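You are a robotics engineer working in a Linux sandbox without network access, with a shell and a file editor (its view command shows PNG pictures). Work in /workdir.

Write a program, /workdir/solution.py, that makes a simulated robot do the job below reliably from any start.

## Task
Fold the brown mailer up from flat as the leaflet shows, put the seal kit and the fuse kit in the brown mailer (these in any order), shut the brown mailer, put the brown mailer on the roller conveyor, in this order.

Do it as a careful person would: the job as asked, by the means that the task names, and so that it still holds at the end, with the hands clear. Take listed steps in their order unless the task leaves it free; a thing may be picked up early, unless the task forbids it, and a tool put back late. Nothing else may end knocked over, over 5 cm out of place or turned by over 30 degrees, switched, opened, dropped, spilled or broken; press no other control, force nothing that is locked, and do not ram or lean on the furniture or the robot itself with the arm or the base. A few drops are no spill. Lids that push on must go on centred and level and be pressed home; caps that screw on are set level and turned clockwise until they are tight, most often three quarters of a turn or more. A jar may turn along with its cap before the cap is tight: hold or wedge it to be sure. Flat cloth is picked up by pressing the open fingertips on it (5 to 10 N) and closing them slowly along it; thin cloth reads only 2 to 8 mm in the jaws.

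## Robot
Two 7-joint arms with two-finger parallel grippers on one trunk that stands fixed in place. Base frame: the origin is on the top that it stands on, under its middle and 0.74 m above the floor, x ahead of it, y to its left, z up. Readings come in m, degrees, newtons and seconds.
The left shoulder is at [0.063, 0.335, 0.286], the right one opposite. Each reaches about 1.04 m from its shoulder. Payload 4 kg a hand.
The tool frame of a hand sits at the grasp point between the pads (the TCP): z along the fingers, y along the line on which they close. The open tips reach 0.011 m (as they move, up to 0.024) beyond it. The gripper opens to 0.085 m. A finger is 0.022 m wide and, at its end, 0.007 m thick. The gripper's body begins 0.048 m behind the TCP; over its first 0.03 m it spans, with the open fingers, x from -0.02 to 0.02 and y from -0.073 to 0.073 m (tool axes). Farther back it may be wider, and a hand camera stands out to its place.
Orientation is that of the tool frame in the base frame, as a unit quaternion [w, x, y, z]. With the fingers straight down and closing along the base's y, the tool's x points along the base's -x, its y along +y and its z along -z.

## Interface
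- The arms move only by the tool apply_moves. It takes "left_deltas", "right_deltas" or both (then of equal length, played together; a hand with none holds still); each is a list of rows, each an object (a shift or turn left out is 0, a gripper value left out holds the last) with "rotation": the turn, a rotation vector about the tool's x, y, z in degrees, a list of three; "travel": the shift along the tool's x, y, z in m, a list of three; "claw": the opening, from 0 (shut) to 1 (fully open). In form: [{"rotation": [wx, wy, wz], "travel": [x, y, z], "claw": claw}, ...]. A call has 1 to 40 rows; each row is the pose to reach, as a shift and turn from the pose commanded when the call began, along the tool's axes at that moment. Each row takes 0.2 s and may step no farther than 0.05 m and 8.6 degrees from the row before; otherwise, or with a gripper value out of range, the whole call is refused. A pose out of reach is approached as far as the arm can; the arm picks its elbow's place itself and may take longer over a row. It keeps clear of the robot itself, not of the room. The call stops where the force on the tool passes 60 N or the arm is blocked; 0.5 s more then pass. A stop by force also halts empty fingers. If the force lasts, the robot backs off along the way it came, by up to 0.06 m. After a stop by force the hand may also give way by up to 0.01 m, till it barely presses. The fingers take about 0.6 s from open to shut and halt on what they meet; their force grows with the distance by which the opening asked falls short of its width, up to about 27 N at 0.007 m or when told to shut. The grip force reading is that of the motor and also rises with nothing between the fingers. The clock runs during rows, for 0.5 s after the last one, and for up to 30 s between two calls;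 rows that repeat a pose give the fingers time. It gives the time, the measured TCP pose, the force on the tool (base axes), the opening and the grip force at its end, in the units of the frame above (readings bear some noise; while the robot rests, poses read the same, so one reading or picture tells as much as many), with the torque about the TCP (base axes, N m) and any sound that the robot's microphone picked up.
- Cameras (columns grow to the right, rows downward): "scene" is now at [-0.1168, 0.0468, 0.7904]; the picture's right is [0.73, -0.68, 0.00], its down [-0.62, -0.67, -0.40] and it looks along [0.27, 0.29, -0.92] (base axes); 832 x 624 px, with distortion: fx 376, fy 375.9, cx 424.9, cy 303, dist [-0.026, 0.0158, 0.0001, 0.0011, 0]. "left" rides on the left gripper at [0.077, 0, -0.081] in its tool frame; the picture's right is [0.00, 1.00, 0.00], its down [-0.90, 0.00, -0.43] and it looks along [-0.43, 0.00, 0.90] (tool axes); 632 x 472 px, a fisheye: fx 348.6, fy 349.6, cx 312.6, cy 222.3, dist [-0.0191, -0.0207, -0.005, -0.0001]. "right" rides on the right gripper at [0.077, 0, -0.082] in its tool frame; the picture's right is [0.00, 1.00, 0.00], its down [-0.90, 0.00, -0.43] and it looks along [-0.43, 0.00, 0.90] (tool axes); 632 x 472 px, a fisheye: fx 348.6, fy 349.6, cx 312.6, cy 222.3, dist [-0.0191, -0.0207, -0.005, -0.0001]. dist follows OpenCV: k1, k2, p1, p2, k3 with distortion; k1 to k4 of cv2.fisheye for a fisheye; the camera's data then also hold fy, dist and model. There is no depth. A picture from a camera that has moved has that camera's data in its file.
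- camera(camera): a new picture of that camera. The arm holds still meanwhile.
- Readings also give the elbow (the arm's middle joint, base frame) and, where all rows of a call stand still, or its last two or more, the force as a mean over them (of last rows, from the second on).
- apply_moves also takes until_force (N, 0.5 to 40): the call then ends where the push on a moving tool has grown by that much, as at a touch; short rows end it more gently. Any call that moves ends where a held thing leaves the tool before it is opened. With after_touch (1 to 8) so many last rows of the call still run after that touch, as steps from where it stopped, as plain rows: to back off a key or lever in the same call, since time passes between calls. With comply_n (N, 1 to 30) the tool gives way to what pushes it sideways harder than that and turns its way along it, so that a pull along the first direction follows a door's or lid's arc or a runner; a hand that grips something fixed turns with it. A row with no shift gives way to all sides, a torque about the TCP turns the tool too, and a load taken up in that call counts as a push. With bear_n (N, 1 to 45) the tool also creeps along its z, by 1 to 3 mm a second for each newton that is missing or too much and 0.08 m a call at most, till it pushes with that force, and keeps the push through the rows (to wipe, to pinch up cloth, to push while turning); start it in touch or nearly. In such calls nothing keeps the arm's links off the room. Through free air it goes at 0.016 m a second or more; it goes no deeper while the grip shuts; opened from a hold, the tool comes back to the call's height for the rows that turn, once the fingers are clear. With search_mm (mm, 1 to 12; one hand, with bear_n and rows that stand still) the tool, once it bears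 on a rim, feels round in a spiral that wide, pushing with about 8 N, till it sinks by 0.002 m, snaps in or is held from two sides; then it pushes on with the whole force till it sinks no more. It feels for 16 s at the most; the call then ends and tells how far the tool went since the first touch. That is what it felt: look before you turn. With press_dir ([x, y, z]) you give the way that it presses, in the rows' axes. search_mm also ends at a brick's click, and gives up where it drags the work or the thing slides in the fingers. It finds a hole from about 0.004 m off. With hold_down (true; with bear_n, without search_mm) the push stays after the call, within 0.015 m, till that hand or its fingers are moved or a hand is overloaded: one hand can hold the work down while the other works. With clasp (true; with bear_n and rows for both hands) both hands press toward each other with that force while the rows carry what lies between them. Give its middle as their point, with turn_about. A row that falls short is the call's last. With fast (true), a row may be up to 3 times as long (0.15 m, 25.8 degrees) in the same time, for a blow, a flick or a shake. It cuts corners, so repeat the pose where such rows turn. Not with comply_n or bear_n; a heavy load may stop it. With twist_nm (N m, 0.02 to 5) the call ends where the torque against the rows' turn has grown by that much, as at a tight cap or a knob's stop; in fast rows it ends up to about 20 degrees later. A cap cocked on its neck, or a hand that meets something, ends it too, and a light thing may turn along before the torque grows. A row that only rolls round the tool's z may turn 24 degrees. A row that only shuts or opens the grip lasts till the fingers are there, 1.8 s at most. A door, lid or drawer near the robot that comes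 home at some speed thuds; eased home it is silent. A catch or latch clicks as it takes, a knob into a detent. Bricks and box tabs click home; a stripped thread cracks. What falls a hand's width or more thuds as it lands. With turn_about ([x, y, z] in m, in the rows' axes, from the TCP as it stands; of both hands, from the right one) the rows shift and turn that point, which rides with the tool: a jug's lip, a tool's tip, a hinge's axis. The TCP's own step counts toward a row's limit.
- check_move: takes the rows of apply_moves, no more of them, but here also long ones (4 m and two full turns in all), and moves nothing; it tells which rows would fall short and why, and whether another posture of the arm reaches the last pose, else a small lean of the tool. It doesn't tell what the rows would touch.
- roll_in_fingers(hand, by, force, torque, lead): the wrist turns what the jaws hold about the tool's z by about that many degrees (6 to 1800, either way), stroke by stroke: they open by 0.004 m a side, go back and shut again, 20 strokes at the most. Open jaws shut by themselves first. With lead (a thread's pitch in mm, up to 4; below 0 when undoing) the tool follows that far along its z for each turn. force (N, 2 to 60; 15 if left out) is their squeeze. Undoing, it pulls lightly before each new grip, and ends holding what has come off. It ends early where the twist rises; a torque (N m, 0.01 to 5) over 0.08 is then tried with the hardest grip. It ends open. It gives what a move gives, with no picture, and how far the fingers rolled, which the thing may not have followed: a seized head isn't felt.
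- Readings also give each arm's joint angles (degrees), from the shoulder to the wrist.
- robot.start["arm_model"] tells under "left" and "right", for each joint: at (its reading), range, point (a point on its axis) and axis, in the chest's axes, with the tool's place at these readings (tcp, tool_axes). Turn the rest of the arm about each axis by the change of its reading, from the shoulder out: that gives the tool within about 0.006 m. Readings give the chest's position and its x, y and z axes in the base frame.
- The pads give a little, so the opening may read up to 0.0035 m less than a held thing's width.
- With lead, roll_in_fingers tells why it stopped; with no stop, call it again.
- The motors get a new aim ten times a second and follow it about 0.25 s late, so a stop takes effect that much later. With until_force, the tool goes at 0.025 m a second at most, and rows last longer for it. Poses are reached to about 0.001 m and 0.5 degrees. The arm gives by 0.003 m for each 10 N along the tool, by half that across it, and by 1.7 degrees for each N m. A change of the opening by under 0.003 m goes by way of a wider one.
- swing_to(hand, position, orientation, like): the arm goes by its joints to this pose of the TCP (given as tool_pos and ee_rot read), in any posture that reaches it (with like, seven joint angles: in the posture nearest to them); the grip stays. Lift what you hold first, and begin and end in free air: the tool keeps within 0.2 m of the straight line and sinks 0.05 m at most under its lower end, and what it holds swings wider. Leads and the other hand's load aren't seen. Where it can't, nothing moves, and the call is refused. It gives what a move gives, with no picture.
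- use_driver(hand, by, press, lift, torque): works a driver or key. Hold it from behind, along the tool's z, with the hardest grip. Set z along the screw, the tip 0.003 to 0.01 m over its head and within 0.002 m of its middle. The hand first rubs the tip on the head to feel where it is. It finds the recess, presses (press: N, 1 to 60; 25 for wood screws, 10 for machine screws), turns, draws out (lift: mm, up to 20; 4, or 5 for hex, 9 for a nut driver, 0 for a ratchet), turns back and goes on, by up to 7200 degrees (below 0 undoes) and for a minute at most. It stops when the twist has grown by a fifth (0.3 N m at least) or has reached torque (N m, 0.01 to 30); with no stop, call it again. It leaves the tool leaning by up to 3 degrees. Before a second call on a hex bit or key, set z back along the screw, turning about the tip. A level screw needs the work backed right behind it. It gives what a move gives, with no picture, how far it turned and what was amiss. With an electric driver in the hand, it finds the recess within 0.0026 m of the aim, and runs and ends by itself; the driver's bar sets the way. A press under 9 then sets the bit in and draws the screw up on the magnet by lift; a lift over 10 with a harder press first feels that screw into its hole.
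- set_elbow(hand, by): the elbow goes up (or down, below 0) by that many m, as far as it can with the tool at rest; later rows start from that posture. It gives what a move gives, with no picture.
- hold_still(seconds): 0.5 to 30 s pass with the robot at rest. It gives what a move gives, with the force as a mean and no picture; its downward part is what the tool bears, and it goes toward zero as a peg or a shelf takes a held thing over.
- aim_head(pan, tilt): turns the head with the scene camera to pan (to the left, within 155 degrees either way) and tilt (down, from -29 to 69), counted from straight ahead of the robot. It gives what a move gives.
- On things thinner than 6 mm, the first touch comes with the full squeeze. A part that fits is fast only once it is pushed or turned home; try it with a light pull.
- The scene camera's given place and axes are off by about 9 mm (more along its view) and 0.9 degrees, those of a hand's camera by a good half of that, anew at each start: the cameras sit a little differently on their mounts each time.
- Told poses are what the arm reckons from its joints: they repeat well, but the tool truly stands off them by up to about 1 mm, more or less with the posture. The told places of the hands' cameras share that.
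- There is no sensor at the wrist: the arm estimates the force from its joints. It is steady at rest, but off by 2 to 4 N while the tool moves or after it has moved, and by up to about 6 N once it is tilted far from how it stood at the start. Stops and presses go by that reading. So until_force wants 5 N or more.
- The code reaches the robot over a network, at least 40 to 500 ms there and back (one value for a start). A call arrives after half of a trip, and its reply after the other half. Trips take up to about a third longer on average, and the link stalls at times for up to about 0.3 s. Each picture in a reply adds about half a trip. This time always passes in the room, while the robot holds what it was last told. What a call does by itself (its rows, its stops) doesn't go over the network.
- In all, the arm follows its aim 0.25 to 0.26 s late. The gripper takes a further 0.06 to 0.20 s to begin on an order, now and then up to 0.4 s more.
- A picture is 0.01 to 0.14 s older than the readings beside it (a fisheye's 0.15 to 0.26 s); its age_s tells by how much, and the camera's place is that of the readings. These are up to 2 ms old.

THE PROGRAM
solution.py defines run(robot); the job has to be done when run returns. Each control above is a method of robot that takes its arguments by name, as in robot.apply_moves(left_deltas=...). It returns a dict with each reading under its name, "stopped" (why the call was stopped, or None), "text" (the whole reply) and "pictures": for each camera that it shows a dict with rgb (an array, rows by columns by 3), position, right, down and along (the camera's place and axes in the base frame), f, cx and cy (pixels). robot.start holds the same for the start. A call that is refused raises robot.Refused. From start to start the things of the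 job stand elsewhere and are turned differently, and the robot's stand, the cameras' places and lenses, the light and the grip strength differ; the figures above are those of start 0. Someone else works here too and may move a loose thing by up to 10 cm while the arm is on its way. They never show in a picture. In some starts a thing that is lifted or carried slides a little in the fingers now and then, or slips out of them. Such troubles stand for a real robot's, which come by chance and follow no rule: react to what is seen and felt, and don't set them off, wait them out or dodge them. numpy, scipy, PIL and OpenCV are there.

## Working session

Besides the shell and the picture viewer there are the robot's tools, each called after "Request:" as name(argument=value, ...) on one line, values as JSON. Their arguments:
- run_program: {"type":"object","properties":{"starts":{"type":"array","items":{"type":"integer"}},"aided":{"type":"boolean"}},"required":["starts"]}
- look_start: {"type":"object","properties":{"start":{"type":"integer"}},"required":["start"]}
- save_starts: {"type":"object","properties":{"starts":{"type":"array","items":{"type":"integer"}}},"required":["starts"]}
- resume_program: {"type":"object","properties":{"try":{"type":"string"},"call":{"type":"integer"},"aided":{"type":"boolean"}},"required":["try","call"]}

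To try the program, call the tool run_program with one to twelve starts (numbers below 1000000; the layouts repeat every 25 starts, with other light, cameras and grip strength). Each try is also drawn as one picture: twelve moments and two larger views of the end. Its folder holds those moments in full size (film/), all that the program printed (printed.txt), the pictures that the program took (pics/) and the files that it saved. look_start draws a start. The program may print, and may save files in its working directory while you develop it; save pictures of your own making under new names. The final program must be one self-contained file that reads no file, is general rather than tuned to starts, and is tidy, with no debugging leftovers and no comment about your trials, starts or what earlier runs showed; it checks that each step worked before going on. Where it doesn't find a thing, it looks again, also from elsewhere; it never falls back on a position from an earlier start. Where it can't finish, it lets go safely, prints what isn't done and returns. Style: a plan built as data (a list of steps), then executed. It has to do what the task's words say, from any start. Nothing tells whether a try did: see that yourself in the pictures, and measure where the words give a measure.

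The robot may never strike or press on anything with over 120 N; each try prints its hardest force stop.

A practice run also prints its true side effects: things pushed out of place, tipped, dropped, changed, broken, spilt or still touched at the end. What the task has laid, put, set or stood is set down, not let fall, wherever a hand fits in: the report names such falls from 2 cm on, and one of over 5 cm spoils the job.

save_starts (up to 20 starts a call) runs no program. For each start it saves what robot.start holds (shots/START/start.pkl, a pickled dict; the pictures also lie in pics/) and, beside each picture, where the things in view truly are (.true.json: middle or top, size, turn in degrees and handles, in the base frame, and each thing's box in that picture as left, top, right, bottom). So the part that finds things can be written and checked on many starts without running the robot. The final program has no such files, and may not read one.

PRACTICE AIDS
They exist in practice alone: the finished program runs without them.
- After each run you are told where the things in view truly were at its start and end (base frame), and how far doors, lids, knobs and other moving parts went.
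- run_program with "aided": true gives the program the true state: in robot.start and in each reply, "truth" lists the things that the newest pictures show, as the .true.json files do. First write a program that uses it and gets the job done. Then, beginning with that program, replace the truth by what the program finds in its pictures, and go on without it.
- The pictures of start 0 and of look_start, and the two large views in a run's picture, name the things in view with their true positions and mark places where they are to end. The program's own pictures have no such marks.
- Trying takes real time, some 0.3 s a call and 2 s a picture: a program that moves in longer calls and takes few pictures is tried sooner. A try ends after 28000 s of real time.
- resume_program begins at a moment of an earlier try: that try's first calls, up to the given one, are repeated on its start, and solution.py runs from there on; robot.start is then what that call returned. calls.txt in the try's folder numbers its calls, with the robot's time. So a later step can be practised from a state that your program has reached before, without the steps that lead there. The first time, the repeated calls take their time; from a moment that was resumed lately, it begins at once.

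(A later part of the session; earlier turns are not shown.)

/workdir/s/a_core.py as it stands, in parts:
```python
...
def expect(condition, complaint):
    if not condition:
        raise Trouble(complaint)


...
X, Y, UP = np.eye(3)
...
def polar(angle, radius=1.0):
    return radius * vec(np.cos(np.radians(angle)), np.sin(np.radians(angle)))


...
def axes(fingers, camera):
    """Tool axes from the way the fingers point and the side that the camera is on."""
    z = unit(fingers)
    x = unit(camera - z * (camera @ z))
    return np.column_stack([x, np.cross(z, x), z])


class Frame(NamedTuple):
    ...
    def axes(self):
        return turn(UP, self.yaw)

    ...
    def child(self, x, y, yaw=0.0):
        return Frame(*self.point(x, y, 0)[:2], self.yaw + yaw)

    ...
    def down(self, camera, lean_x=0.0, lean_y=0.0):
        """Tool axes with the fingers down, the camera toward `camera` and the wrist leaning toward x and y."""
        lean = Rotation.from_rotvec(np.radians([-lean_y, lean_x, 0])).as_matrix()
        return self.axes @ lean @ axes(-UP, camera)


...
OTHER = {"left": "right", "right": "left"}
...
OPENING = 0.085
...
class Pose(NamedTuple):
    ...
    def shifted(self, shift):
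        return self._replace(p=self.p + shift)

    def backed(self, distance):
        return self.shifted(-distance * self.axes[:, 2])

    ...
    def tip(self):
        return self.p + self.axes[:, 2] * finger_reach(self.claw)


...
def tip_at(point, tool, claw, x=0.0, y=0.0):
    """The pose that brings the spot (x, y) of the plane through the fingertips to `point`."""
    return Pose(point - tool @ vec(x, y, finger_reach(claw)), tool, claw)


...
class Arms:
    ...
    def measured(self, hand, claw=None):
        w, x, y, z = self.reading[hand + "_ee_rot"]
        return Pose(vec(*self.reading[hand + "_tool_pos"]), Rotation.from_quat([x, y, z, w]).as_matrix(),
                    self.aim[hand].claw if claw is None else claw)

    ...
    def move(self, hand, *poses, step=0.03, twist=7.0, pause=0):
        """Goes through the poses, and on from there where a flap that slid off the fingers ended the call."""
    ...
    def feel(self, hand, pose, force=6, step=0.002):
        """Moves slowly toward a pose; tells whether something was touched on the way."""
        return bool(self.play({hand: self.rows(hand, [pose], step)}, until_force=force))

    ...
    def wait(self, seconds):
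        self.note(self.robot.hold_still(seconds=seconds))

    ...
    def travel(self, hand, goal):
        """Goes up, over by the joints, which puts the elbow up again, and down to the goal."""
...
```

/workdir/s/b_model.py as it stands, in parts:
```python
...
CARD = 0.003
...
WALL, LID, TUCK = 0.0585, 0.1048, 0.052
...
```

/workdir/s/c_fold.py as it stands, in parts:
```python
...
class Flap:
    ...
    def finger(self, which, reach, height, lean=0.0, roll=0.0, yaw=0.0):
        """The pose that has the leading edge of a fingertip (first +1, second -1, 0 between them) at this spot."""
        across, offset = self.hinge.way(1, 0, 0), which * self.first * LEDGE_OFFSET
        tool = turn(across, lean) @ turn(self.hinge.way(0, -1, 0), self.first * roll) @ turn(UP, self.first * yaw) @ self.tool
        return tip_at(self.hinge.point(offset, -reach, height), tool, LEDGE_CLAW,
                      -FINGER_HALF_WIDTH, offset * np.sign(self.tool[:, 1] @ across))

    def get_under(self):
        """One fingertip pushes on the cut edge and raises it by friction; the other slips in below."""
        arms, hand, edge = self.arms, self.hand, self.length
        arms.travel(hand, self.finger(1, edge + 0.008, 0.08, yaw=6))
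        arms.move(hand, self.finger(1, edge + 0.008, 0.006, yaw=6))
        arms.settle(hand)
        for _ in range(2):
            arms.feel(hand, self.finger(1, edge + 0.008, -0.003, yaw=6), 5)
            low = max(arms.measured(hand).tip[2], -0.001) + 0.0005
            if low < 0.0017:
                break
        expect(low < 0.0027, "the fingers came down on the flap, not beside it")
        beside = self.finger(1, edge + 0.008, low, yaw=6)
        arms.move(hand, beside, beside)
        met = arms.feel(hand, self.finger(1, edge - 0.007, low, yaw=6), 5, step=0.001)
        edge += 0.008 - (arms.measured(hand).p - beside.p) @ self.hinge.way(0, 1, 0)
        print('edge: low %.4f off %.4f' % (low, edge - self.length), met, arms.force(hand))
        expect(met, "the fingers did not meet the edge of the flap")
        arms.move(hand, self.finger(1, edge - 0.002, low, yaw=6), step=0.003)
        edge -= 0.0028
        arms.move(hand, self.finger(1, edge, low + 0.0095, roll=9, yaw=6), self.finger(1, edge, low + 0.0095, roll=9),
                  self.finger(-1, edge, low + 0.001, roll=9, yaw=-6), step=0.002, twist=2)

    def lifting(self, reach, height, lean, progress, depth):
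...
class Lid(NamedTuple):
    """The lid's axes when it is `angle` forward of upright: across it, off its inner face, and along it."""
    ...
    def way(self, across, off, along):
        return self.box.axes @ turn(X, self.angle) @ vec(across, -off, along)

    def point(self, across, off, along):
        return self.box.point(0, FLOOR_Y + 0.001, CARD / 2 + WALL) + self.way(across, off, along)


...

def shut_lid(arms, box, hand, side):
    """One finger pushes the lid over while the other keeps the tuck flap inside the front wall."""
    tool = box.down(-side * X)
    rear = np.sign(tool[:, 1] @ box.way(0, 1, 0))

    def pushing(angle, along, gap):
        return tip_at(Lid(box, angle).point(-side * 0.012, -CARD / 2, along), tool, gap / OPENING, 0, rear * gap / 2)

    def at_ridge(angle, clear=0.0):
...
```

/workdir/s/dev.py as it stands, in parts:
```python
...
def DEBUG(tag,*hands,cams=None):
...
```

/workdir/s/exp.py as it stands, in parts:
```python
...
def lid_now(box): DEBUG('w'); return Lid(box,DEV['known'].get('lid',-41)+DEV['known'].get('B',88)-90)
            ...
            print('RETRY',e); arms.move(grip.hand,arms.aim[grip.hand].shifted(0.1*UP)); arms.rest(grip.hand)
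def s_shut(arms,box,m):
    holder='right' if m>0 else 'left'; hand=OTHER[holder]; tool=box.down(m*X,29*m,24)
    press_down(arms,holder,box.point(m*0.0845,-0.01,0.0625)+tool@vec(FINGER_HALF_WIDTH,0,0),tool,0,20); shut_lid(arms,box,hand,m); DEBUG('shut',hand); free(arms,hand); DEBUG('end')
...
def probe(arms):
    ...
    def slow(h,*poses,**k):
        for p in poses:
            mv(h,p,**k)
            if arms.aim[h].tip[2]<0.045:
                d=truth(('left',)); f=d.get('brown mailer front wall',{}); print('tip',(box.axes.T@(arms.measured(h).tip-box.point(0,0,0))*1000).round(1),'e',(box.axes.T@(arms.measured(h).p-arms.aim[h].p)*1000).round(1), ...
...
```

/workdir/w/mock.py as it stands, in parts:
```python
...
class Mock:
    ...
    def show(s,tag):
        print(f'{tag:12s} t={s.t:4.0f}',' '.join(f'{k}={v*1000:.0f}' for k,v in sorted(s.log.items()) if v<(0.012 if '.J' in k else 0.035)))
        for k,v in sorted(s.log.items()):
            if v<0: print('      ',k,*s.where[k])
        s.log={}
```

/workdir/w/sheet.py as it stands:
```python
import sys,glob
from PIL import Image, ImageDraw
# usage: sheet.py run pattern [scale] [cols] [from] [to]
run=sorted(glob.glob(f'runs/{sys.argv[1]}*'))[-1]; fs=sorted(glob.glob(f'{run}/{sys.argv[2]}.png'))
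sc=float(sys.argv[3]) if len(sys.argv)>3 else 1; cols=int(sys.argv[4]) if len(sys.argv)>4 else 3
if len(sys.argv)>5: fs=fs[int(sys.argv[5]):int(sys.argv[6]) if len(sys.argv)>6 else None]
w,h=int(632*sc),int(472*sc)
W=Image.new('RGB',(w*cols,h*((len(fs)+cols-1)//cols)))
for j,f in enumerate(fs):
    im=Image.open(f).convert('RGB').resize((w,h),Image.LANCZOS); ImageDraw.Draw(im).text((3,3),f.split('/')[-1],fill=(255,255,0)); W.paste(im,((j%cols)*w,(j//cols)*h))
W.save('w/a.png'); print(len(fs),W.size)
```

```bash
cd /workdir; python3 - <<'E'
p='s/c_fold.py'; s=open(p).read()
a=s.index("        edge += 0.008 - (arms.measured"); b=s.index("        arms.move(hand, self.finger(1, edge, low + 0.0095, roll=9, yaw=6)")
s=s[:a]+'''        expect(met, "the fingers did not meet the edge of the flap")
        self.hinge = self.hinge.child(0, (arms.measured(hand).p - beside.p) @ self.hinge.way(0, 1, 0) - 0.006)
        print('edge: low %.4f' % low, self.hinge)
        edge -= 0.0038
        arms.move(hand, self.finger(1, edge, low, yaw=6), step=0.003, pause=1)
'''+s[b:]
open(p,'w').write(s)
p='s/exp.py'; s=open(p).read()
s=s.replace("if arms.aim[h].tip[2]<0.045:","if arms.aim[h].tip[2]<0.045 and (box.axes.T@(arms.aim[h].tip-box.point(0,0,0)))[1]>-0.13:")
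open(p,'w').write(s)
E
sh w/mk
```

```text
(no output)
```

Request:
resume_program(try="034_start14", call=35, aided=true)

```text
start 14: the program ran to its end; ended at 117 s after 35 calls; force stops 0; side effects: mailer is still touched; mailer front is still touched; picture: runs/036_start14/film.png
truly, at the start (base frame, m): brown mailer middle [0.275, 0.244, 0.002], turned 64.0 degrees; seal kit middle [0.335, -0.172, 0.009], turned -89.0 degrees; brown mailer inside top [0.271, 0.246, 0.003], turned 64.0 degrees; fuse kit middle [0.171, -0.174, 0.009], turned 75.0 degrees; roller conveyor top [0.135, 0.625, 0.05], turned 90.0 degrees; brown mailer left front ear middle [0.301, 0.11, 0.002], turned to -0.0 degrees (shut 90.0, open 0.0); first dispatch roller middle [0.337, 0.625, 0.038], turned to 0.0 degrees (shut 0.0, open 360.0); second dispatch roller middle [0.306, 0.625, 0.038], turned to 0.0 degrees (shut 0.0, open 360.0); third dispatch roller middle [0.275, 0.625, 0.038], turned to 0.0 degrees (shut 0.0, open 360.0); fourth dispatch roller middle [0.244, 0.625, 0.038], turned to 0.0 degrees (shut 0.0, open 360.0); brown mailer left wall top middle [0.209, 0.108, 0.002], turned to 0.0 degrees (shut 90.0, open 0.0); brown mailer front wall middle [0.35, 0.208, 0.002], turned to 0.0 degrees (shut 90.0, open 0.0); brown mailer left inner wall middle [0.195, 0.079, 0.002], turned to 0.0 degrees (shut 90.0, open 0.0); fifth dispatch roller middle [0.213, 0.625, 0.038], turned to 0.0 degrees (shut 0.0, open 360.0); brown mailer left outer wall middle [0.223, 0.138, 0.002], turned to -0.0 degrees (shut 90.0, open 0.0); sixth dispatch roller middle [0.182, 0.625, 0.038], turned to 0.0 degrees (shut 0.0, open 360.0)
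truly, at the end (base frame, m): brown mailer middle [0.275, 0.246, 0.002], turned 64.0 degrees; seal kit middle [0.163, -0.262, 0.009], turned 0.0 degrees; brown mailer inside top [0.271, 0.248, 0.003], turned 64.0 degrees; fuse kit middle [0.176, -0.342, 0.009], turned 0.0 degrees; roller conveyor top [0.135, 0.625, 0.05], turned 90.0 degrees; brown mailer front wall middle [0.344, 0.212, 0.02], turned to 39.0 degrees (shut 90.0, open 0.0); brown mailer back wall middle [0.2, 0.282, 0.002], turned to 0.1 degrees (shut 90.0, open 0.0); brown mailer left front ear middle [0.296, 0.115, 0.019], turned to 0.0 degrees (shut 90.0, open 0.0); brown mailer right outer wall middle [0.326, 0.352, 0.002], turned to 0.0 degrees (shut 90.0, open 0.0); brown mailer right back ear middle [0.249, 0.379, 0.002], turned to 0.0 degrees (shut 90.0, open 0.0); brown mailer right front ear middle [0.391, 0.31, 0.019], turned to 0.0 degrees (shut 90.0, open 0.0); brown mailer left outer wall middle [0.223, 0.14, 0.002], turned to 0.1 degrees (shut 90.0, open 0.0); brown mailer left back ear middle [0.153, 0.184, 0.002], turned to 0.0 degrees (shut 90.0, open 0.0); brown mailer lid middle [0.126, 0.318, 0.002], turned to -0.0 degrees (shut 90.0, open 0.0); brown mailer right wall top middle [0.341, 0.382, 0.002], turned to -0.0 degrees (shut 90.0, open 0.0); brown mailer left wall top middle [0.209, 0.11, 0.002], turned to -0.0 degrees (shut 90.0, open 0.0)
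truly, parts that move: brown mailer left front ear turns from 90 (shut) to 0 (open) degrees: -0 at the start, -0 to -0 on the way, 0 at the end; first dispatch roller turns from 0 (shut) to 360 (open) degrees: 0 at the start, 0 to 0 on the way, 0 at the end; second dispatch roller turns from 0 (shut) to 360 (open) degrees: 0 at the start, 0 to 0 on the way, 0 at the end; third dispatch roller turns from 0 (shut) to 360 (open) degrees: 0 at the start, 0 to 0 on the way, 0 at the end; fourth dispatch roller turns from 0 (shut) to 360 (open) degrees: 0 at the start, 0 to 0 on the way, 0 at the end; brown mailer left wall top turns from 90 (shut) to 0 (open) degrees: 0 at the start, 0 to 0 on the way, -0 at the end; brown mailer front wall turns from 90 (shut) to 0 (open) degrees: 0 at the start, 0 to 39 on the way, 39 at the end; brown mailer left inner wall turns from 90 (shut) to 0 (open) degrees: 0 at the start, 0 to 0 on the way, 0 at the end
Frame(x=0.275, y=0.244, yaw=64.0)
edge: low 0.0000 Frame(x=np.float64(0.3209902036677419), y=np.float64(0.22156907891646108), yaw=64.0)
tip [   1.5 -124.9    1. ] e [ 0.2 -5.2  1. ] F [-1. -6.  7.] H [-7. -2. 29.] [253.2 257.3   3.1] -0.0 [0.35, 0.209, 0.002] 0.0467
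tip [   2.6 -124.6    5.2] e [ 0.9 -4.9 -0.3] F [ 3. -4.  0.] H [-7. -2. 30.] [253.1 257.5   3. ] 7.8 [0.35, 0.209, 0.006] 0.0467
tip [   0.9 -122.1    4.4] e [ 0.4 -5.  -0.9] F [ 2. -7.  3.] H [-7. -2. 30.] [253.  257.8   2.8] 7.4 [0.35, 0.209, 0.005] 0.0467
tip [  -0.8 -124.5    4.7] e [ 0.8 -4.7 -0.3] F [ 1. -6.  0.] H [-7. -2. 30.] [252.9 257.9   2.8] 7.9 [0.35, 0.209, 0.006] 0.0467
tip [  -0.2 -120.8   13.4] e [-0.5 -4.4 -0.6] F [ 1. -4.  1.] H [-7. -2. 30.] [252.8 258.    2.8] 18.5 [0.348, 0.21, 0.011] 0.0467
tip [   0.1 -114.8   20.5] e [-0.1 -3.9 -0.3] F [-0. -4.  1.] H [-7. -2. 30.] [252.8 258.1   2.8] 29.0 [0.346, 0.211, 0.016] 0.0467
tip [   0.3 -107.6   27.2] e [ 0.2 -3.8  0.1] F [-1. -5.  1.] H [-6. -2. 30.] [252.8 258.2   2.8] 39.0 [0.344, 0.212, 0.02] 0.0467
```

Request:
resume_program(try="034_start21", call=425, aided=true)

```text
start 21: the program crashed; ended at 1059 s after 41 calls; force stops 1, the hardest at 70 N; side effects: mailer lid is still touched; mailer flap is still touched; picture: runs/037_start21/film.png
truly, at the start (base frame, m): brown mailer middle [0.232, 0.156, 0.002], turned 60.0 degrees; seal kit middle [0.171, -0.124, 0.009], turned 174.0 degrees; brown mailer inside top [0.229, 0.158, 0.003], turned 60.0 degrees; fuse kit middle [0.259, -0.268, 0.009], turned -109.0 degrees; roller conveyor top [0.135, 0.575, 0.05], turned 90.0 degrees; first dispatch roller middle [0.337, 0.575, 0.038], turned to 0.0 degrees (shut 0.0, open 360.0); brown mailer left front ear middle [0.248, 0.02, 0.002], turned to -0.0 degrees (shut 90.0, open 0.0); brown mailer front wall middle [0.304, 0.113, 0.002], turned to 0.0 degrees (shut 90.0, open 0.0); second dispatch roller middle [0.306, 0.575, 0.038], turned to 0.0 degrees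 (shut 0.0, open 360.0); third dispatch roller middle [0.275, 0.575, 0.038], turned to 0.0 degrees (shut 0.0, open 360.0); fourth dispatch roller middle [0.244, 0.575, 0.038], turned to 0.0 degrees (shut 0.0, open 360.0); brown mailer right front ear middle [0.358, 0.208, 0.002], turned to -0.0 degrees (shut 90.0, open 0.0); brown mailer left outer wall middle [0.173, 0.054, 0.002], turned to -0.0 degrees (shut 90.0, open 0.0); brown mailer right inner wall middle [0.325, 0.314, 0.002], turned to 0.0 degrees (shut 90.0, open 0.0); brown mailer left wall top middle [0.156, 0.025, 0.002], turned to 0.0 degrees (shut 90.0, open 0.0); fifth dispatch roller middle [0.213, 0.575, 0.038], turned to 0.0 degrees (shut 0.0, open 360.0)
truly, at the end (base frame, m): brown mailer middle [0.114, 0.001, 0.002], turned -87.0 degrees; seal kit middle [0.112, 0.003, 0.029], turned 94.0 degrees; brown mailer inside top [0.118, 0.001, 0.003], turned -87.0 degrees; fuse kit middle [0.115, 0.0, 0.012], turned 4.0 degrees; roller conveyor top [0.135, 0.575, 0.05], turned 90.0 degrees; brown mailer lid middle [0.166, 0.003, 0.113], turned to -0.2 degrees (shut 90.0, open 0.0); brown mailer tuck flap middle [0.162, 0.003, 0.139], turned to 172.0 degrees (shut 90.0, open 0.0); brown mailer left lid wing middle [0.14, 0.077, 0.113], turned to 94.8 degrees (shut 90.0, open 0.0); brown mailer right wall top middle [0.118, -0.085, 0.061], turned to 88.3 degrees (shut 90.0, open 0.0); brown mailer right outer wall middle [0.119, -0.088, 0.031], turned to 89.5 degrees (shut 90.0, open 0.0); brown mailer right lid wing middle [0.148, -0.073, 0.113], turned to 93.6 degrees (shut 90.0, open 0.0); brown mailer right inner wall middle [0.118, -0.081, 0.032], turned to 91.0 degrees (shut 90.0, open 0.0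); brown mailer back wall middle [0.167, 0.003, 0.031], turned to 91.3 degrees (shut 90.0, open 0.0); brown mailer left wall top middle [0.11, 0.086, 0.061], turned to 88.3 degrees (shut 90.0, open 0.0); brown mailer left inner wall middle [0.11, 0.082, 0.032], turned to 91.0 degrees (shut 90.0, open 0.0); brown mailer left outer wall middle [0.11, 0.089, 0.031], turned to 89.5 degrees (shut 90.0, open 0.0)
truly, parts that move: first dispatch roller turns from 0 (shut) to 360 (open) degrees: 0 at the start, 0 to 0 on the way, 0 at the end; brown mailer left front ear turns from 90 (shut) to 0 (open) degrees: -0 at the start, -79.9 to 151.4 on the way, 89.4 at the end; brown mailer front wall turns from 90 (shut) to 0 (open) degrees: 0 at the start, 0 to 152.4 on the way, 87.7 at the end; second dispatch roller turns from 0 (shut) to 360 (open) degrees: 0 at the start, 0 to 0 on the way, 0 at the end; third dispatch roller turns from 0 (shut) to 360 (open) degrees: 0 at the start, 0 to 0 on the way, 0 at the end; fourth dispatch roller turns from 0 (shut) to 360 (open) degrees: 0 at the start, 0 to 0 on the way, 0 at the end; brown mailer right front ear turns from 90 (shut) to 0 (open) degrees: -0 at the start, -50.1 to 152.8 on the way, 89.5 at the end; brown mailer left outer wall turns from 90 (shut) to 0 (open) degrees: -0 at the start, -0 to 90.3 on the way, 89.5 at the end
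0] w=0.0 | [0.188, -0.001] -89.0 lid=24 tuck=92
lid 62 t=1036 |l e=[ 9 -1 15] F=[11 11 37] w=0.07 |r e=[-1 -1 -1] F=[ 2 -6 20] w=0.0 | [0.188, -0.001] -89.0 lid=26 tuck=90
lid 68 t=1037 |l e=[ 7 -1 17] F=[ 8 11 38] w=0.0734 |r e=[-1 -1 -1] F=[ 2 -7 20] w=0.0 | [0.188, -0.001] -89.0 lid=30 tuck=85
lid 68 t=1039 |l e=[ 8 -2 11] F=[11  6 27] w=0.0823 |r e=[-1 -1 -1] F=[ 2 -6 20] w=0.0 | [0.187, -0.001] -89.0 lid=38 tuck=80
lid 78 t=1041 |l e=[11 -3 11] F=[17  3 26] w=0.086 |r e=[-3 -2 -1] F=[ 0 -7 19] w=0.0 | [0.182, -0.002] -88.0 lid=42 tuck=73
lid 86 t=1042 |l e=[14 -3 15] F=[20  4 32] w=0.087 |r e=[-3 -2 -1] F=[-1 -8 19] w=0.0 | [0.182, -0.002] -88.0 lid=44 tuck=72
lid 92 t=1044 |l e=[18 -3 22] F=[ 0  3 47] w=0.0877 |r e=[-4 -1 -1] F=[-1 -7 20] w=0.0 | [0.182, -0.002] -88.0 lid=43 Ro=90 tuck=77
lid free t=1053 |l e=[ 0  1 -1] F=[ 0 -1  0] w=0.0615 | [0.133, 0.001] -84.0 lid=9 Ro=90 tuck=79
Traceback (most recent call last):
  File "solution.py", line 877, in run
    if arms.reading['time']>900: return close(arms,m,(0.135,0.575))
                                        ~~~~~^^^^^^^^^^^^^^^^^^^^^^
  File "solution.py", line 897, in close
    s_shut(arms,look(),m)
    ~~~~~~^^^^^^^^^^^^^^^
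  File "solution.py", line 849, in s_shut
    press_down(arms,holder,box.point(m*0.0845,-0.01,0.0625)+tool@vec(FINGER_HALF_WIDTH,0,0),tool,0,20); shut_lid(arms,box,hand,m); DEBUG('shut',hand); free(arms,hand); DEBUG('end')
                                                                                                        ~~~~~~~~^^^^^^^^^^^^^^^^^
  File "solution.py", line 676, in shut_lid
    arms.move(hand, tip_at(box.point(-side * 0.012, -0.038, 0.055), tool, 0), step=0.004, pause=5)
    ~~~~~~~~~^^^^^^^^^^^^^^^^^^^^^^^^^^^^^^^^^^^^^^^^^^^^^^^^^^^^^^^^^^^^^^^^^^^^^^^^^^^^^^^^^^^^^
  File "solution.py", line 263, in move
    expect("left the tool" in stopped, f"the {hand} hand was stopped: {stopped}")
    ~~~~~~^^^^^^^^^^^^^^^^^^^^^^^^^^^^^^^^^^^^^^^^^^^^^^^^^^^^^^^^^^^^^^^^^^^^^^^
  File "solution.py", line 21, in expect
    raise Trouble(complaint)
<run_path>.Trouble: the left hand was stopped: stopped in row 17 (left hand): the force on the tool passed its limit at 70 N (the readings are from after the stop); the commanded pose is now the measured one
```

```bash
cd /workdir; head -14 runs/037_start21/printed.txt | cut -c1-200; ls runs/037_start21/pics | grep png | tr '\n' ' '; cat runs/037_start21/calls.txt | tail -42 | tr '\n' ';'
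```

```text
lid 0 t=1023 |l e=[ 0  0 -1] F=[ 1 -1  0] w=0.0748 | [0.189, -0.001] -90.0 B=91 F=88 Lw=95 Lt=88 lid=-2 RBe=90 RFe=90 Ri=91 Rw=94 Ro=90 Rt=88 tuck=59
lid 50 t=1031 |l e=[ 1 -1  5] F=[ 0  2 16] w=0.0836 | [0.189, -0.001] -90.0 Li=91 lid=38 tuck=67
lid 54 t=1032 |l e=[ 6 -1 10] F=[ 8  6 23] w=0.0768 |r e=[-1 -1 -1] F=[ 3 -6 20] w=0.0 | [0.188, -0.001] -89.0 lid=32 tuck=79
lid 56 t=1034 |l e=[ 8 -1 13] F=[11  9 29] w=0.0687 |r e=[-1 -1 -1] F=[ 3 -6 20] w=0.0 | [0.188, -0.001] -89.0 lid=24 tuck=92
lid 62 t=1036 |l e=[ 9 -1 15] F=[11 11 37] w=0.07 |r e=[-1 -1 -1] F=[ 2 -6 20] w=0.0 | [0.188, -0.001] -89.0 lid=26 tuck=90
lid 68 t=1037 |l e=[ 7 -1 17] F=[ 8 11 38] w=0.0734 |r e=[-1 -1 -1] F=[ 2 -7 20] w=0.0 | [0.188, -0.001] -89.0 lid=30 tuck=85
lid 68 t=1039 |l e=[ 8 -2 11] F=[11  6 27] w=0.0823 |r e=[-1 -1 -1] F=[ 2 -6 20] w=0.0 | [0.187, -0.001] -89.0 lid=38 tuck=80
lid 78 t=1041 |l e=[11 -3 11] F=[17  3 26] w=0.086 |r e=[-3 -2 -1] F=[ 0 -7 19] w=0.0 | [0.182, -0.002] -88.0 lid=42 tuck=73
lid 86 t=1042 |l e=[14 -3 15] F=[20  4 32] w=0.087 |r e=[-3 -2 -1] F=[-1 -8 19] w=0.0 | [0.182, -0.002] -88.0 lid=44 tuck=72
lid 92 t=1044 |l e=[18 -3 22] F=[ 0  3 47] w=0.0877 |r e=[-4 -1 -1] F=[-1 -7 20] w=0.0 | [0.182, -0.002] -88.0 lid=43 Ro=90 tuck=77
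lid free t=1053 |l e=[ 0  1 -1] F=[ 0 -1  0] w=0.0615 | [0.133, 0.001] -84.0 lid=9 Ro=90 tuck=79
Traceback (most recent call last):
479_scene.png 480_scene.png 493_left.png 498_left.png 500_left.png 502_left.png 504_left.png 506_left.png 509_left.png 511_left.png 513_left.png 515_left.png 519_left.png 425 987.2 s camera;426 987.3 s camera;427 988.2 s apply_moves;428 993.4 s swing_to;429 995.0 s apply_moves;430 995.8 s apply_moves;431 1003.4 s apply_moves;432 1005.2 s apply_moves;433 1006.8 s apply_moves;434 1007.8 s apply_moves;435 1015.8 s swing_to;436 1017.2 s apply_moves;437 1018.4 s apply_moves;438 1022.6 s apply_moves;439 1022.7 s camera;440 1024.5 s apply_moves;441 1027.0 s apply_moves;442 1029.2 s apply_moves;443 1031.1 s apply_moves;444 1031.1 s camera;445 1032.4 s apply_moves;446 1032.5 s camera;447 1034.1 s apply_moves;448 1034.2 s camera;449 1035.7 s apply_moves;450 1035.7 s camera;451 1037.2 s apply_moves;452 1037.3 s camera;453 1039.3 s apply_moves;454 1039.4 s camera;455 1041.0 s apply_moves;456 1041.1 s camera;457 1042.4 s apply_moves;458 1042.5 s camera;459 1043.7 s apply_moves;460 1043.8 s camera;461 1049.5 s hold_still;462 1051.7 s apply_moves;463 1052.7 s apply_moves;464 1052.8 s camera;465 1054.6 s apply_moves;466 1058.5 s apply_moves;
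```

```bash
cd /workdir; python3 w/sheet.py 037_start21 'pics/*left' 0.7 3 0 9
```

```text
9 (1326, 990)
```

View /workdir/w/a.png

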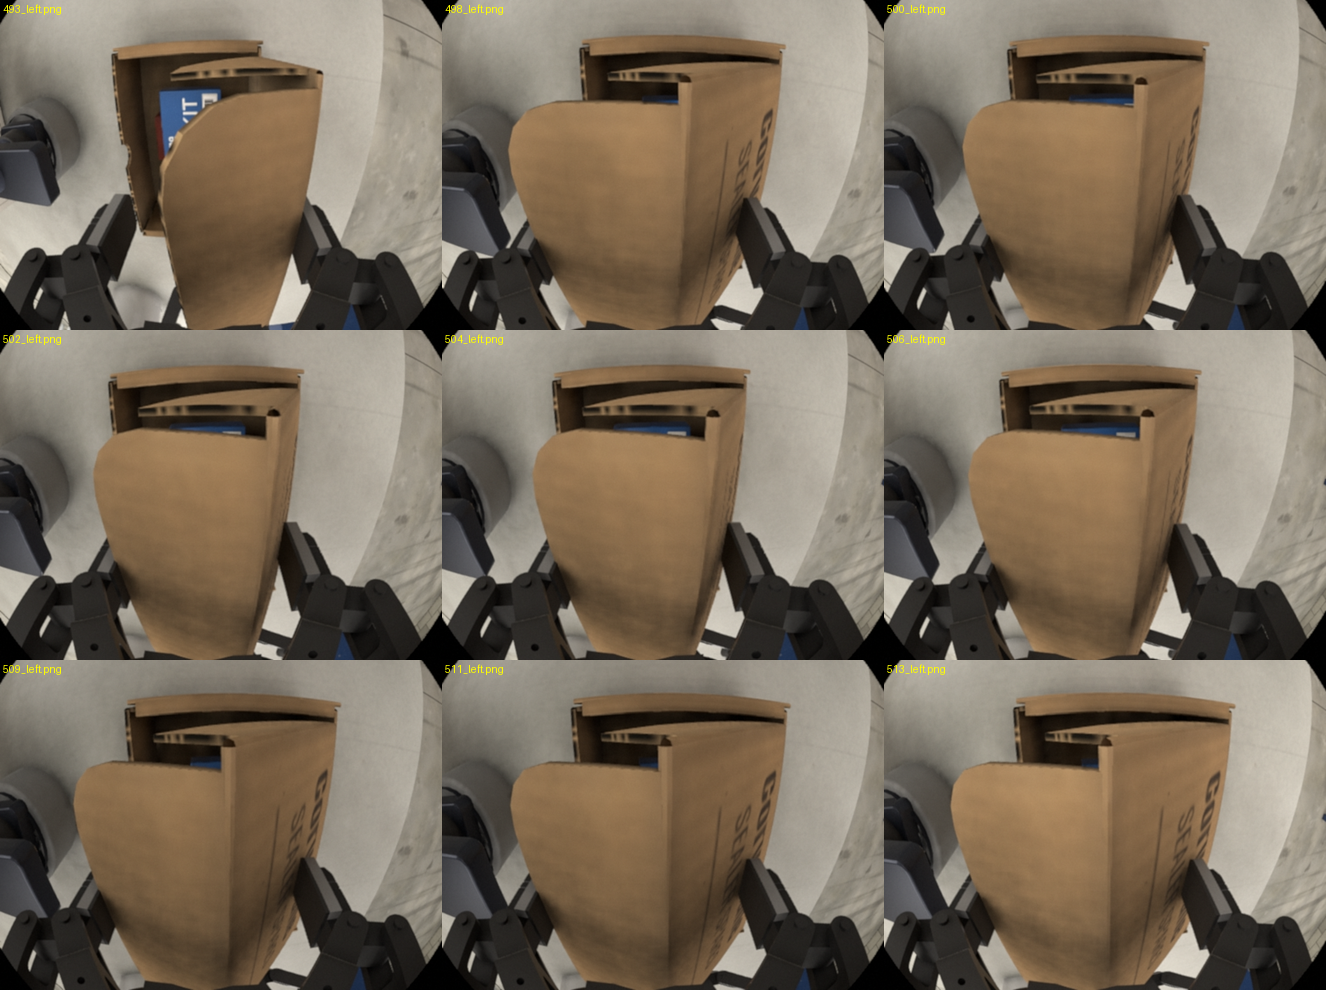

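```bash
cd /workdir
python3 - <<'E'
p='s/c_fold.py'; s=open(p).read()
a=s.index("def shut_lid")
s=s[:a]+'''def shut_lid(arms, lid, hand, side):
    """One finger pushes the lid over while the other keeps the tuck flap inside the front wall."""
    box, across = lid.box, -side * 0.012

    def jaws(lean):
        tool = box.down(-side * X, 0, lean)
        return tool, np.sign(tool[:, 1] @ box.way(0, 1, 0))

    def pushing(angle, along, gap=OPENING):
        tool, rear = jaws(np.clip(-angle, 0, 25))
        return tip_at(Lid(box, angle).point(across, -CARD / 2, along), tool, gap / OPENING, 0, rear * gap / 2)

    def tucking(angle, tuck, radius, lean):
        now, (tool, rear) = Lid(box, angle), jaws(lean)
        out, off = polar(tuck, radius) + polar(tuck - 90, CARD / 2)
        gap = (off + CARD / 2) / (rear * tool[:, 1] @ now.way(0, -1, 0))
        return tip_at(now.point(across, off, LID + out), tool, gap / OPENING, 0, -rear * gap / 2)

    behind = pushing(lid.angle - 14, 0.088)
    arms.travel(hand, behind.backed(0.09))
    arms.move(hand, behind)
    arms.move(hand, *[pushing(a, 0.088) for a in np.linspace(lid.angle - 14, 56, 22)], step=0.008)
    DEBUG('lid 56', hand)
    arms.move(hand, pushing(56, 0.088, 0.05), pause=1)
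    for fold in ((56, 55, 0.034, 0), (57, 75, 0.034, 0), (58, 95, 0.033, -3), (58, 114, 0.031, -5), (63, 112, 0.029, -5), (69, 106, 0.026, -5)):
        arms.move(hand, tucking(*fold), step=0.003, pause=2)
        DEBUG('tuck %s' % (fold,), hand)
    for angle, along in ((70, 0.05), (78, 0.07), (86, 0.075), (92, 0.075)):
        arms.move(hand, pushing(angle, along), step=0.004, pause=1)
        DEBUG('lid %d' % angle, hand)
    arms.wait(10)
    arms.move(hand, arms.aim[hand].shifted(0.06 * UP), step=0.01)
    DEBUG('lid free', hand)
    above = tip_at(box.point(across, -0.038, 0.11), jaws(0)[0], 0)
    arms.move(hand, above, pause=2)
    arms.feel(hand, above.shifted(-0.056 * UP), 10)
    DEBUG('lid pressed', hand, OTHER[hand])
    arms.wait(5)
    arms.move(hand, above, step=0.01)
'''
open(p,'w').write(s)
p='s/exp.py'; s=open(p).read()
s=s.replace("def s_shut(arms,box,m):\n    holder","def s_shut(arms,box,m):\n    lid=lid_now(box); holder").replace("shut_lid(arms,box,hand,m)","shut_lid(arms,lid,hand,m)")
open(p,'w').write(s)
E
sh w/mk; cd w; python3 m1.py | grep -A3 "^shut"
```

```text
shut         t= 803 l.J7=3 l.post=-2 r.J4=5
       l.post ['s_shut:853', 'shut_lid:672'] [0.137 0.012 0.059]
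carry        t= 841 r.J4=2 r.post=12
carry        t= 889 r.J4=2
```

```bash
cd /workdir; python3 - <<'E'
p='s/c_fold.py'; s=open(p).read()
s=s.replace('''    for angle, along in ((70, 0.05), (78, 0.07), (86, 0.075), (92, 0.075)):
        arms.move(hand, pushing(angle, along), step''','''    for angle, along, gap in ((70, 0.05, 0.075), (78, 0.07, 0.06), (86, 0.075, 0.052), (92, 0.075, 0.052)):
        arms.move(hand, pushing(angle, along, gap), step''')
open(p,'w').write(s)
p='w/mock.py'; s=open(p).read()
s=s.replace("if v<0: print(","if v<0.004: print(")
open(p,'w').write(s)
E
sh w/mk; cd w; python3 m1.py | grep -A3 "^shut"
```

```text
shut         t= 803 l.J7=3 l.post=18 r.J4=5
       l.J7 ['s_shut:853', 'shut_lid:669'] [0.184 0.012 0.074]
carry        t= 840 r.J4=2 r.post=12
       r.J4 ['carry_to_conveyor:764'] [ 0.197 -0.118  0.081]
```

Request:
resume_program(try="034_start21", call=425, aided=true)

```text
start 21: the program ran to its end; ended at 1161 s after 83 calls; force stops 0; side effects: none; picture: runs/038_start21/film.png
truly, at the start (base frame, m): brown mailer middle [0.232, 0.156, 0.002], turned 60.0 degrees; seal kit middle [0.171, -0.124, 0.009], turned 174.0 degrees; brown mailer inside top [0.229, 0.158, 0.003], turned 60.0 degrees; fuse kit middle [0.259, -0.268, 0.009], turned -109.0 degrees; roller conveyor top [0.135, 0.575, 0.05], turned 90.0 degrees; first dispatch roller middle [0.337, 0.575, 0.038], turned to 0.0 degrees (shut 0.0, open 360.0); brown mailer left front ear middle [0.248, 0.02, 0.002], turned to -0.0 degrees (shut 90.0, open 0.0); brown mailer front wall middle [0.304, 0.113, 0.002], turned to 0.0 degrees (shut 90.0, open 0.0); second dispatch roller middle [0.306, 0.575, 0.038], turned to 0.0 degrees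 (shut 0.0, open 360.0); third dispatch roller middle [0.275, 0.575, 0.038], turned to 0.0 degrees (shut 0.0, open 360.0); fourth dispatch roller middle [0.244, 0.575, 0.038], turned to 0.0 degrees (shut 0.0, open 360.0); brown mailer right front ear middle [0.358, 0.208, 0.002], turned to -0.0 degrees (shut 90.0, open 0.0); brown mailer left outer wall middle [0.173, 0.054, 0.002], turned to -0.0 degrees (shut 90.0, open 0.0); brown mailer right inner wall middle [0.325, 0.314, 0.002], turned to 0.0 degrees (shut 90.0, open 0.0); brown mailer left wall top middle [0.156, 0.025, 0.002], turned to 0.0 degrees (shut 90.0, open 0.0); fifth dispatch roller middle [0.213, 0.575, 0.038], turned to 0.0 degrees (shut 0.0, open 360.0)
truly, at the end (base frame, m): brown mailer right wall top middle [0.181, 0.491, 0.111], turned to 88.3 degrees (shut 90.0, open 0.0); brown mailer back wall middle [0.235, 0.576, 0.081], turned to 91.3 degrees (shut 90.0, open 0.0); brown mailer lid middle [0.182, 0.576, 0.109], turned to 90.6 degrees (shut 90.0, open 0.0); brown mailer right lid wing middle [0.181, 0.5, 0.087], turned to 93.7 degrees (shut 90.0, open 0.0); brown mailer right outer wall middle [0.181, 0.487, 0.081], turned to 89.5 degrees (shut 90.0, open 0.0); first dispatch roller middle [0.337, 0.575, 0.038], turned to 0.0 degrees (shut 0.0, open 360.0); second dispatch roller middle [0.306, 0.575, 0.038], turned to 0.0 degrees (shut 0.0, open 360.0); third dispatch roller middle [0.275, 0.575, 0.038], turned to 0.0 degrees (shut 0.0, open 360.0); fourth dispatch roller middle [0.244, 0.575, 0.038], turned to 0.0 degrees (shut 0.0, open 360.0); brown mailer left wall top middle [0.182, 0.661, 0.111], turned to 88.3 degrees (shut 90.0, open 0.0); fifth dispatch roller middle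 [0.213, 0.575, 0.038], turned to -5.6 degrees (shut 0.0, open 360.0); brown mailer left inner wall middle [0.182, 0.657, 0.082], turned to 91.0 degrees (shut 90.0, open 0.0); brown mailer front wall middle [0.126, 0.576, 0.081], turned to 87.6 degrees (shut 90.0, open 0.0); sixth dispatch roller middle [0.182, 0.575, 0.038], turned to -5.2 degrees (shut 0.0, open 360.0); brown mailer left outer wall middle [0.182, 0.664, 0.081], turned to 89.5 degrees (shut 90.0, open 0.0); seventh dispatch roller middle [0.151, 0.575, 0.038], turned to -2.0 degrees (shut 0.0, open 360.0)
truly, parts that move: first dispatch roller turns from 0 (shut) to 360 (open) degrees: 0 at the start, 0 to 0 on the way, 0 at the end; brown mailer left front ear turns from 90 (shut) to 0 (open) degrees: -0 at the start, -0 to 90 on the way, 90 at the end; brown mailer front wall turns from 90 (shut) to 0 (open) degrees: 0 at the start, 0 to 87.7 on the way, 87.6 at the end; second dispatch roller turns from 0 (shut) to 360 (open) degrees: 0 at the start, 0 to 0 on the way, 0 at the end; third dispatch roller turns from 0 (shut) to 360 (open) degrees: 0 at the start, 0 to 0 on the way, 0 at the end; fourth dispatch roller turns from 0 (shut) to 360 (open) degrees: 0 at the start, 0 to 0 on the way, 0 at the end; brown mailer right front ear turns from 90 (shut) to 0 (open) degrees: -0 at the start, -0 to 90 on the way, 90 at the end; brown mailer left outer wall turns from 90 (shut) to 0 (open) degrees: -0 at the start, -0 to 90.4 on the way, 89.5 at the end
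w t=987 | [0.189, -0.001] -90.0
lid 56 t=1028 |l e=[ 0 -1  1] F=[2 0 2] w=0.0853 | [0.189, -0.001] -89.0 B=91 F=88 LFe=90 Lw=95 Lt=88 lid=53 Ri=91 Rw=94 Ro=90 Rt=88 tuck=74
tuck (56, 55, 0.034, 0) t=1030 |l e=[-1 -1  1] F=[-1 -1  3] w=0.0503 | [0.189, -0.001] -89.0 Li=91
tuck (57, 75, 0.034, 0) t=1033 |l e=[ 0 -1  0] F=[-1 -2  4] w=0.0629 | [0.189, -0.001] -89.0 lid=54 tuck=78
tuck (58, 95, 0.033, -3) t=1035 |l e=[-1 -1  0] F=[-2  0  2] w=0.0598 | [0.189, -0.001] -89.0 lid=56 tuck=96
tuck (58, 114, 0.031, -5) t=1037 |l e=[ 0 -1  1] F=[1 1 1] w=0.0513 | [0.189, -0.001] -89.0 lid=54 RFe=90 tuck=114
tuck (63, 112, 0.029, -5) t=1039 |l e=[ 0 -1  1] F=[1 0 4] w=0.0544 | [0.189, -0.001] -90.0 lid=59
tuck (69, 106, 0.026, -5) t=1042 |l e=[ 0 -1  1] F=[0 0 4] w=0.0612 | [0.189, -0.001] -90.0 lid=65 tuck=110
lid 70 t=1043 |l e=[ 1 -1  1] F=[5 1 4] w=0.0765 | [0.189, 0.0] -89.0 tuck=103
lid 78 t=1045 |l e=[ 0 -1  1] F=[2 0 2] w=0.0598 | [0.187, 0.0] -88.0 lid=75 tuck=100
lid 86 t=1046 |l e=[ 0 -2  0] F=[ 2 -1  3] w=0.0524 | [0.187, 0.0] -88.0 lid=84 tuck=95
lid 92 t=1048 |l e=[ 0 -1  1] F=[-1  0  3] w=0.052 | [0.187, 0.0] -88.0 lid=90 tuck=89
lid free t=1060 |l e=[ 0 -1  1] F=[0 0 0] w=0.052 | [0.187, 0.001] -88.0
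lid pressed t=1068 |l e=[0 0 0] F=[0 0 2] w=0.0 |r e=[  0   0 -21] F=[ 0 -3  1] w=0.0 | [0.187, 0.004] -88.0 lid=91 tuck=88
shut t=1076 |l e=[0 0 0] F=[0 0 0] w=0.0 | [0.187, 0.004] -88.0
end t=1098 | [0.187, 0.004] -88.0
clasp t=1119 |l e=[-1  6  0] F=[-1 14  2] w=0.0469 |r e=[ 0 -5  0] F=[  1 -20   3] w=0.0473 | [0.186, 0.005] -88.0 Lo=90
lifted t=1121 |l e=[-1  6  0] F=[-2 14 -1] w=0.0469 |r e=[ 0 -4 -1] F=[  2 -19   0] w=0.0473 | [0.185, 0.005, 0.031] -88.0
over t=1135 |l e=[2 6 1] F=[-2 11  2] w=0.0469 |r e=[ 0 -5 -2] F=[  1 -16   0] w=0.0473 | [0.181, 0.576, 0.077] -91.0 tilt 1
down t=1139 |l e=[0 0 0] F=[-1  1  4] w=0.0469 |r e=[0 0 0] F=[ 1 -6  2] w=0.0469 | [0.181, 0.576, 0.052] -90.0
done t=1161 | [0.181, 0.576, 0.052] -90.0
```

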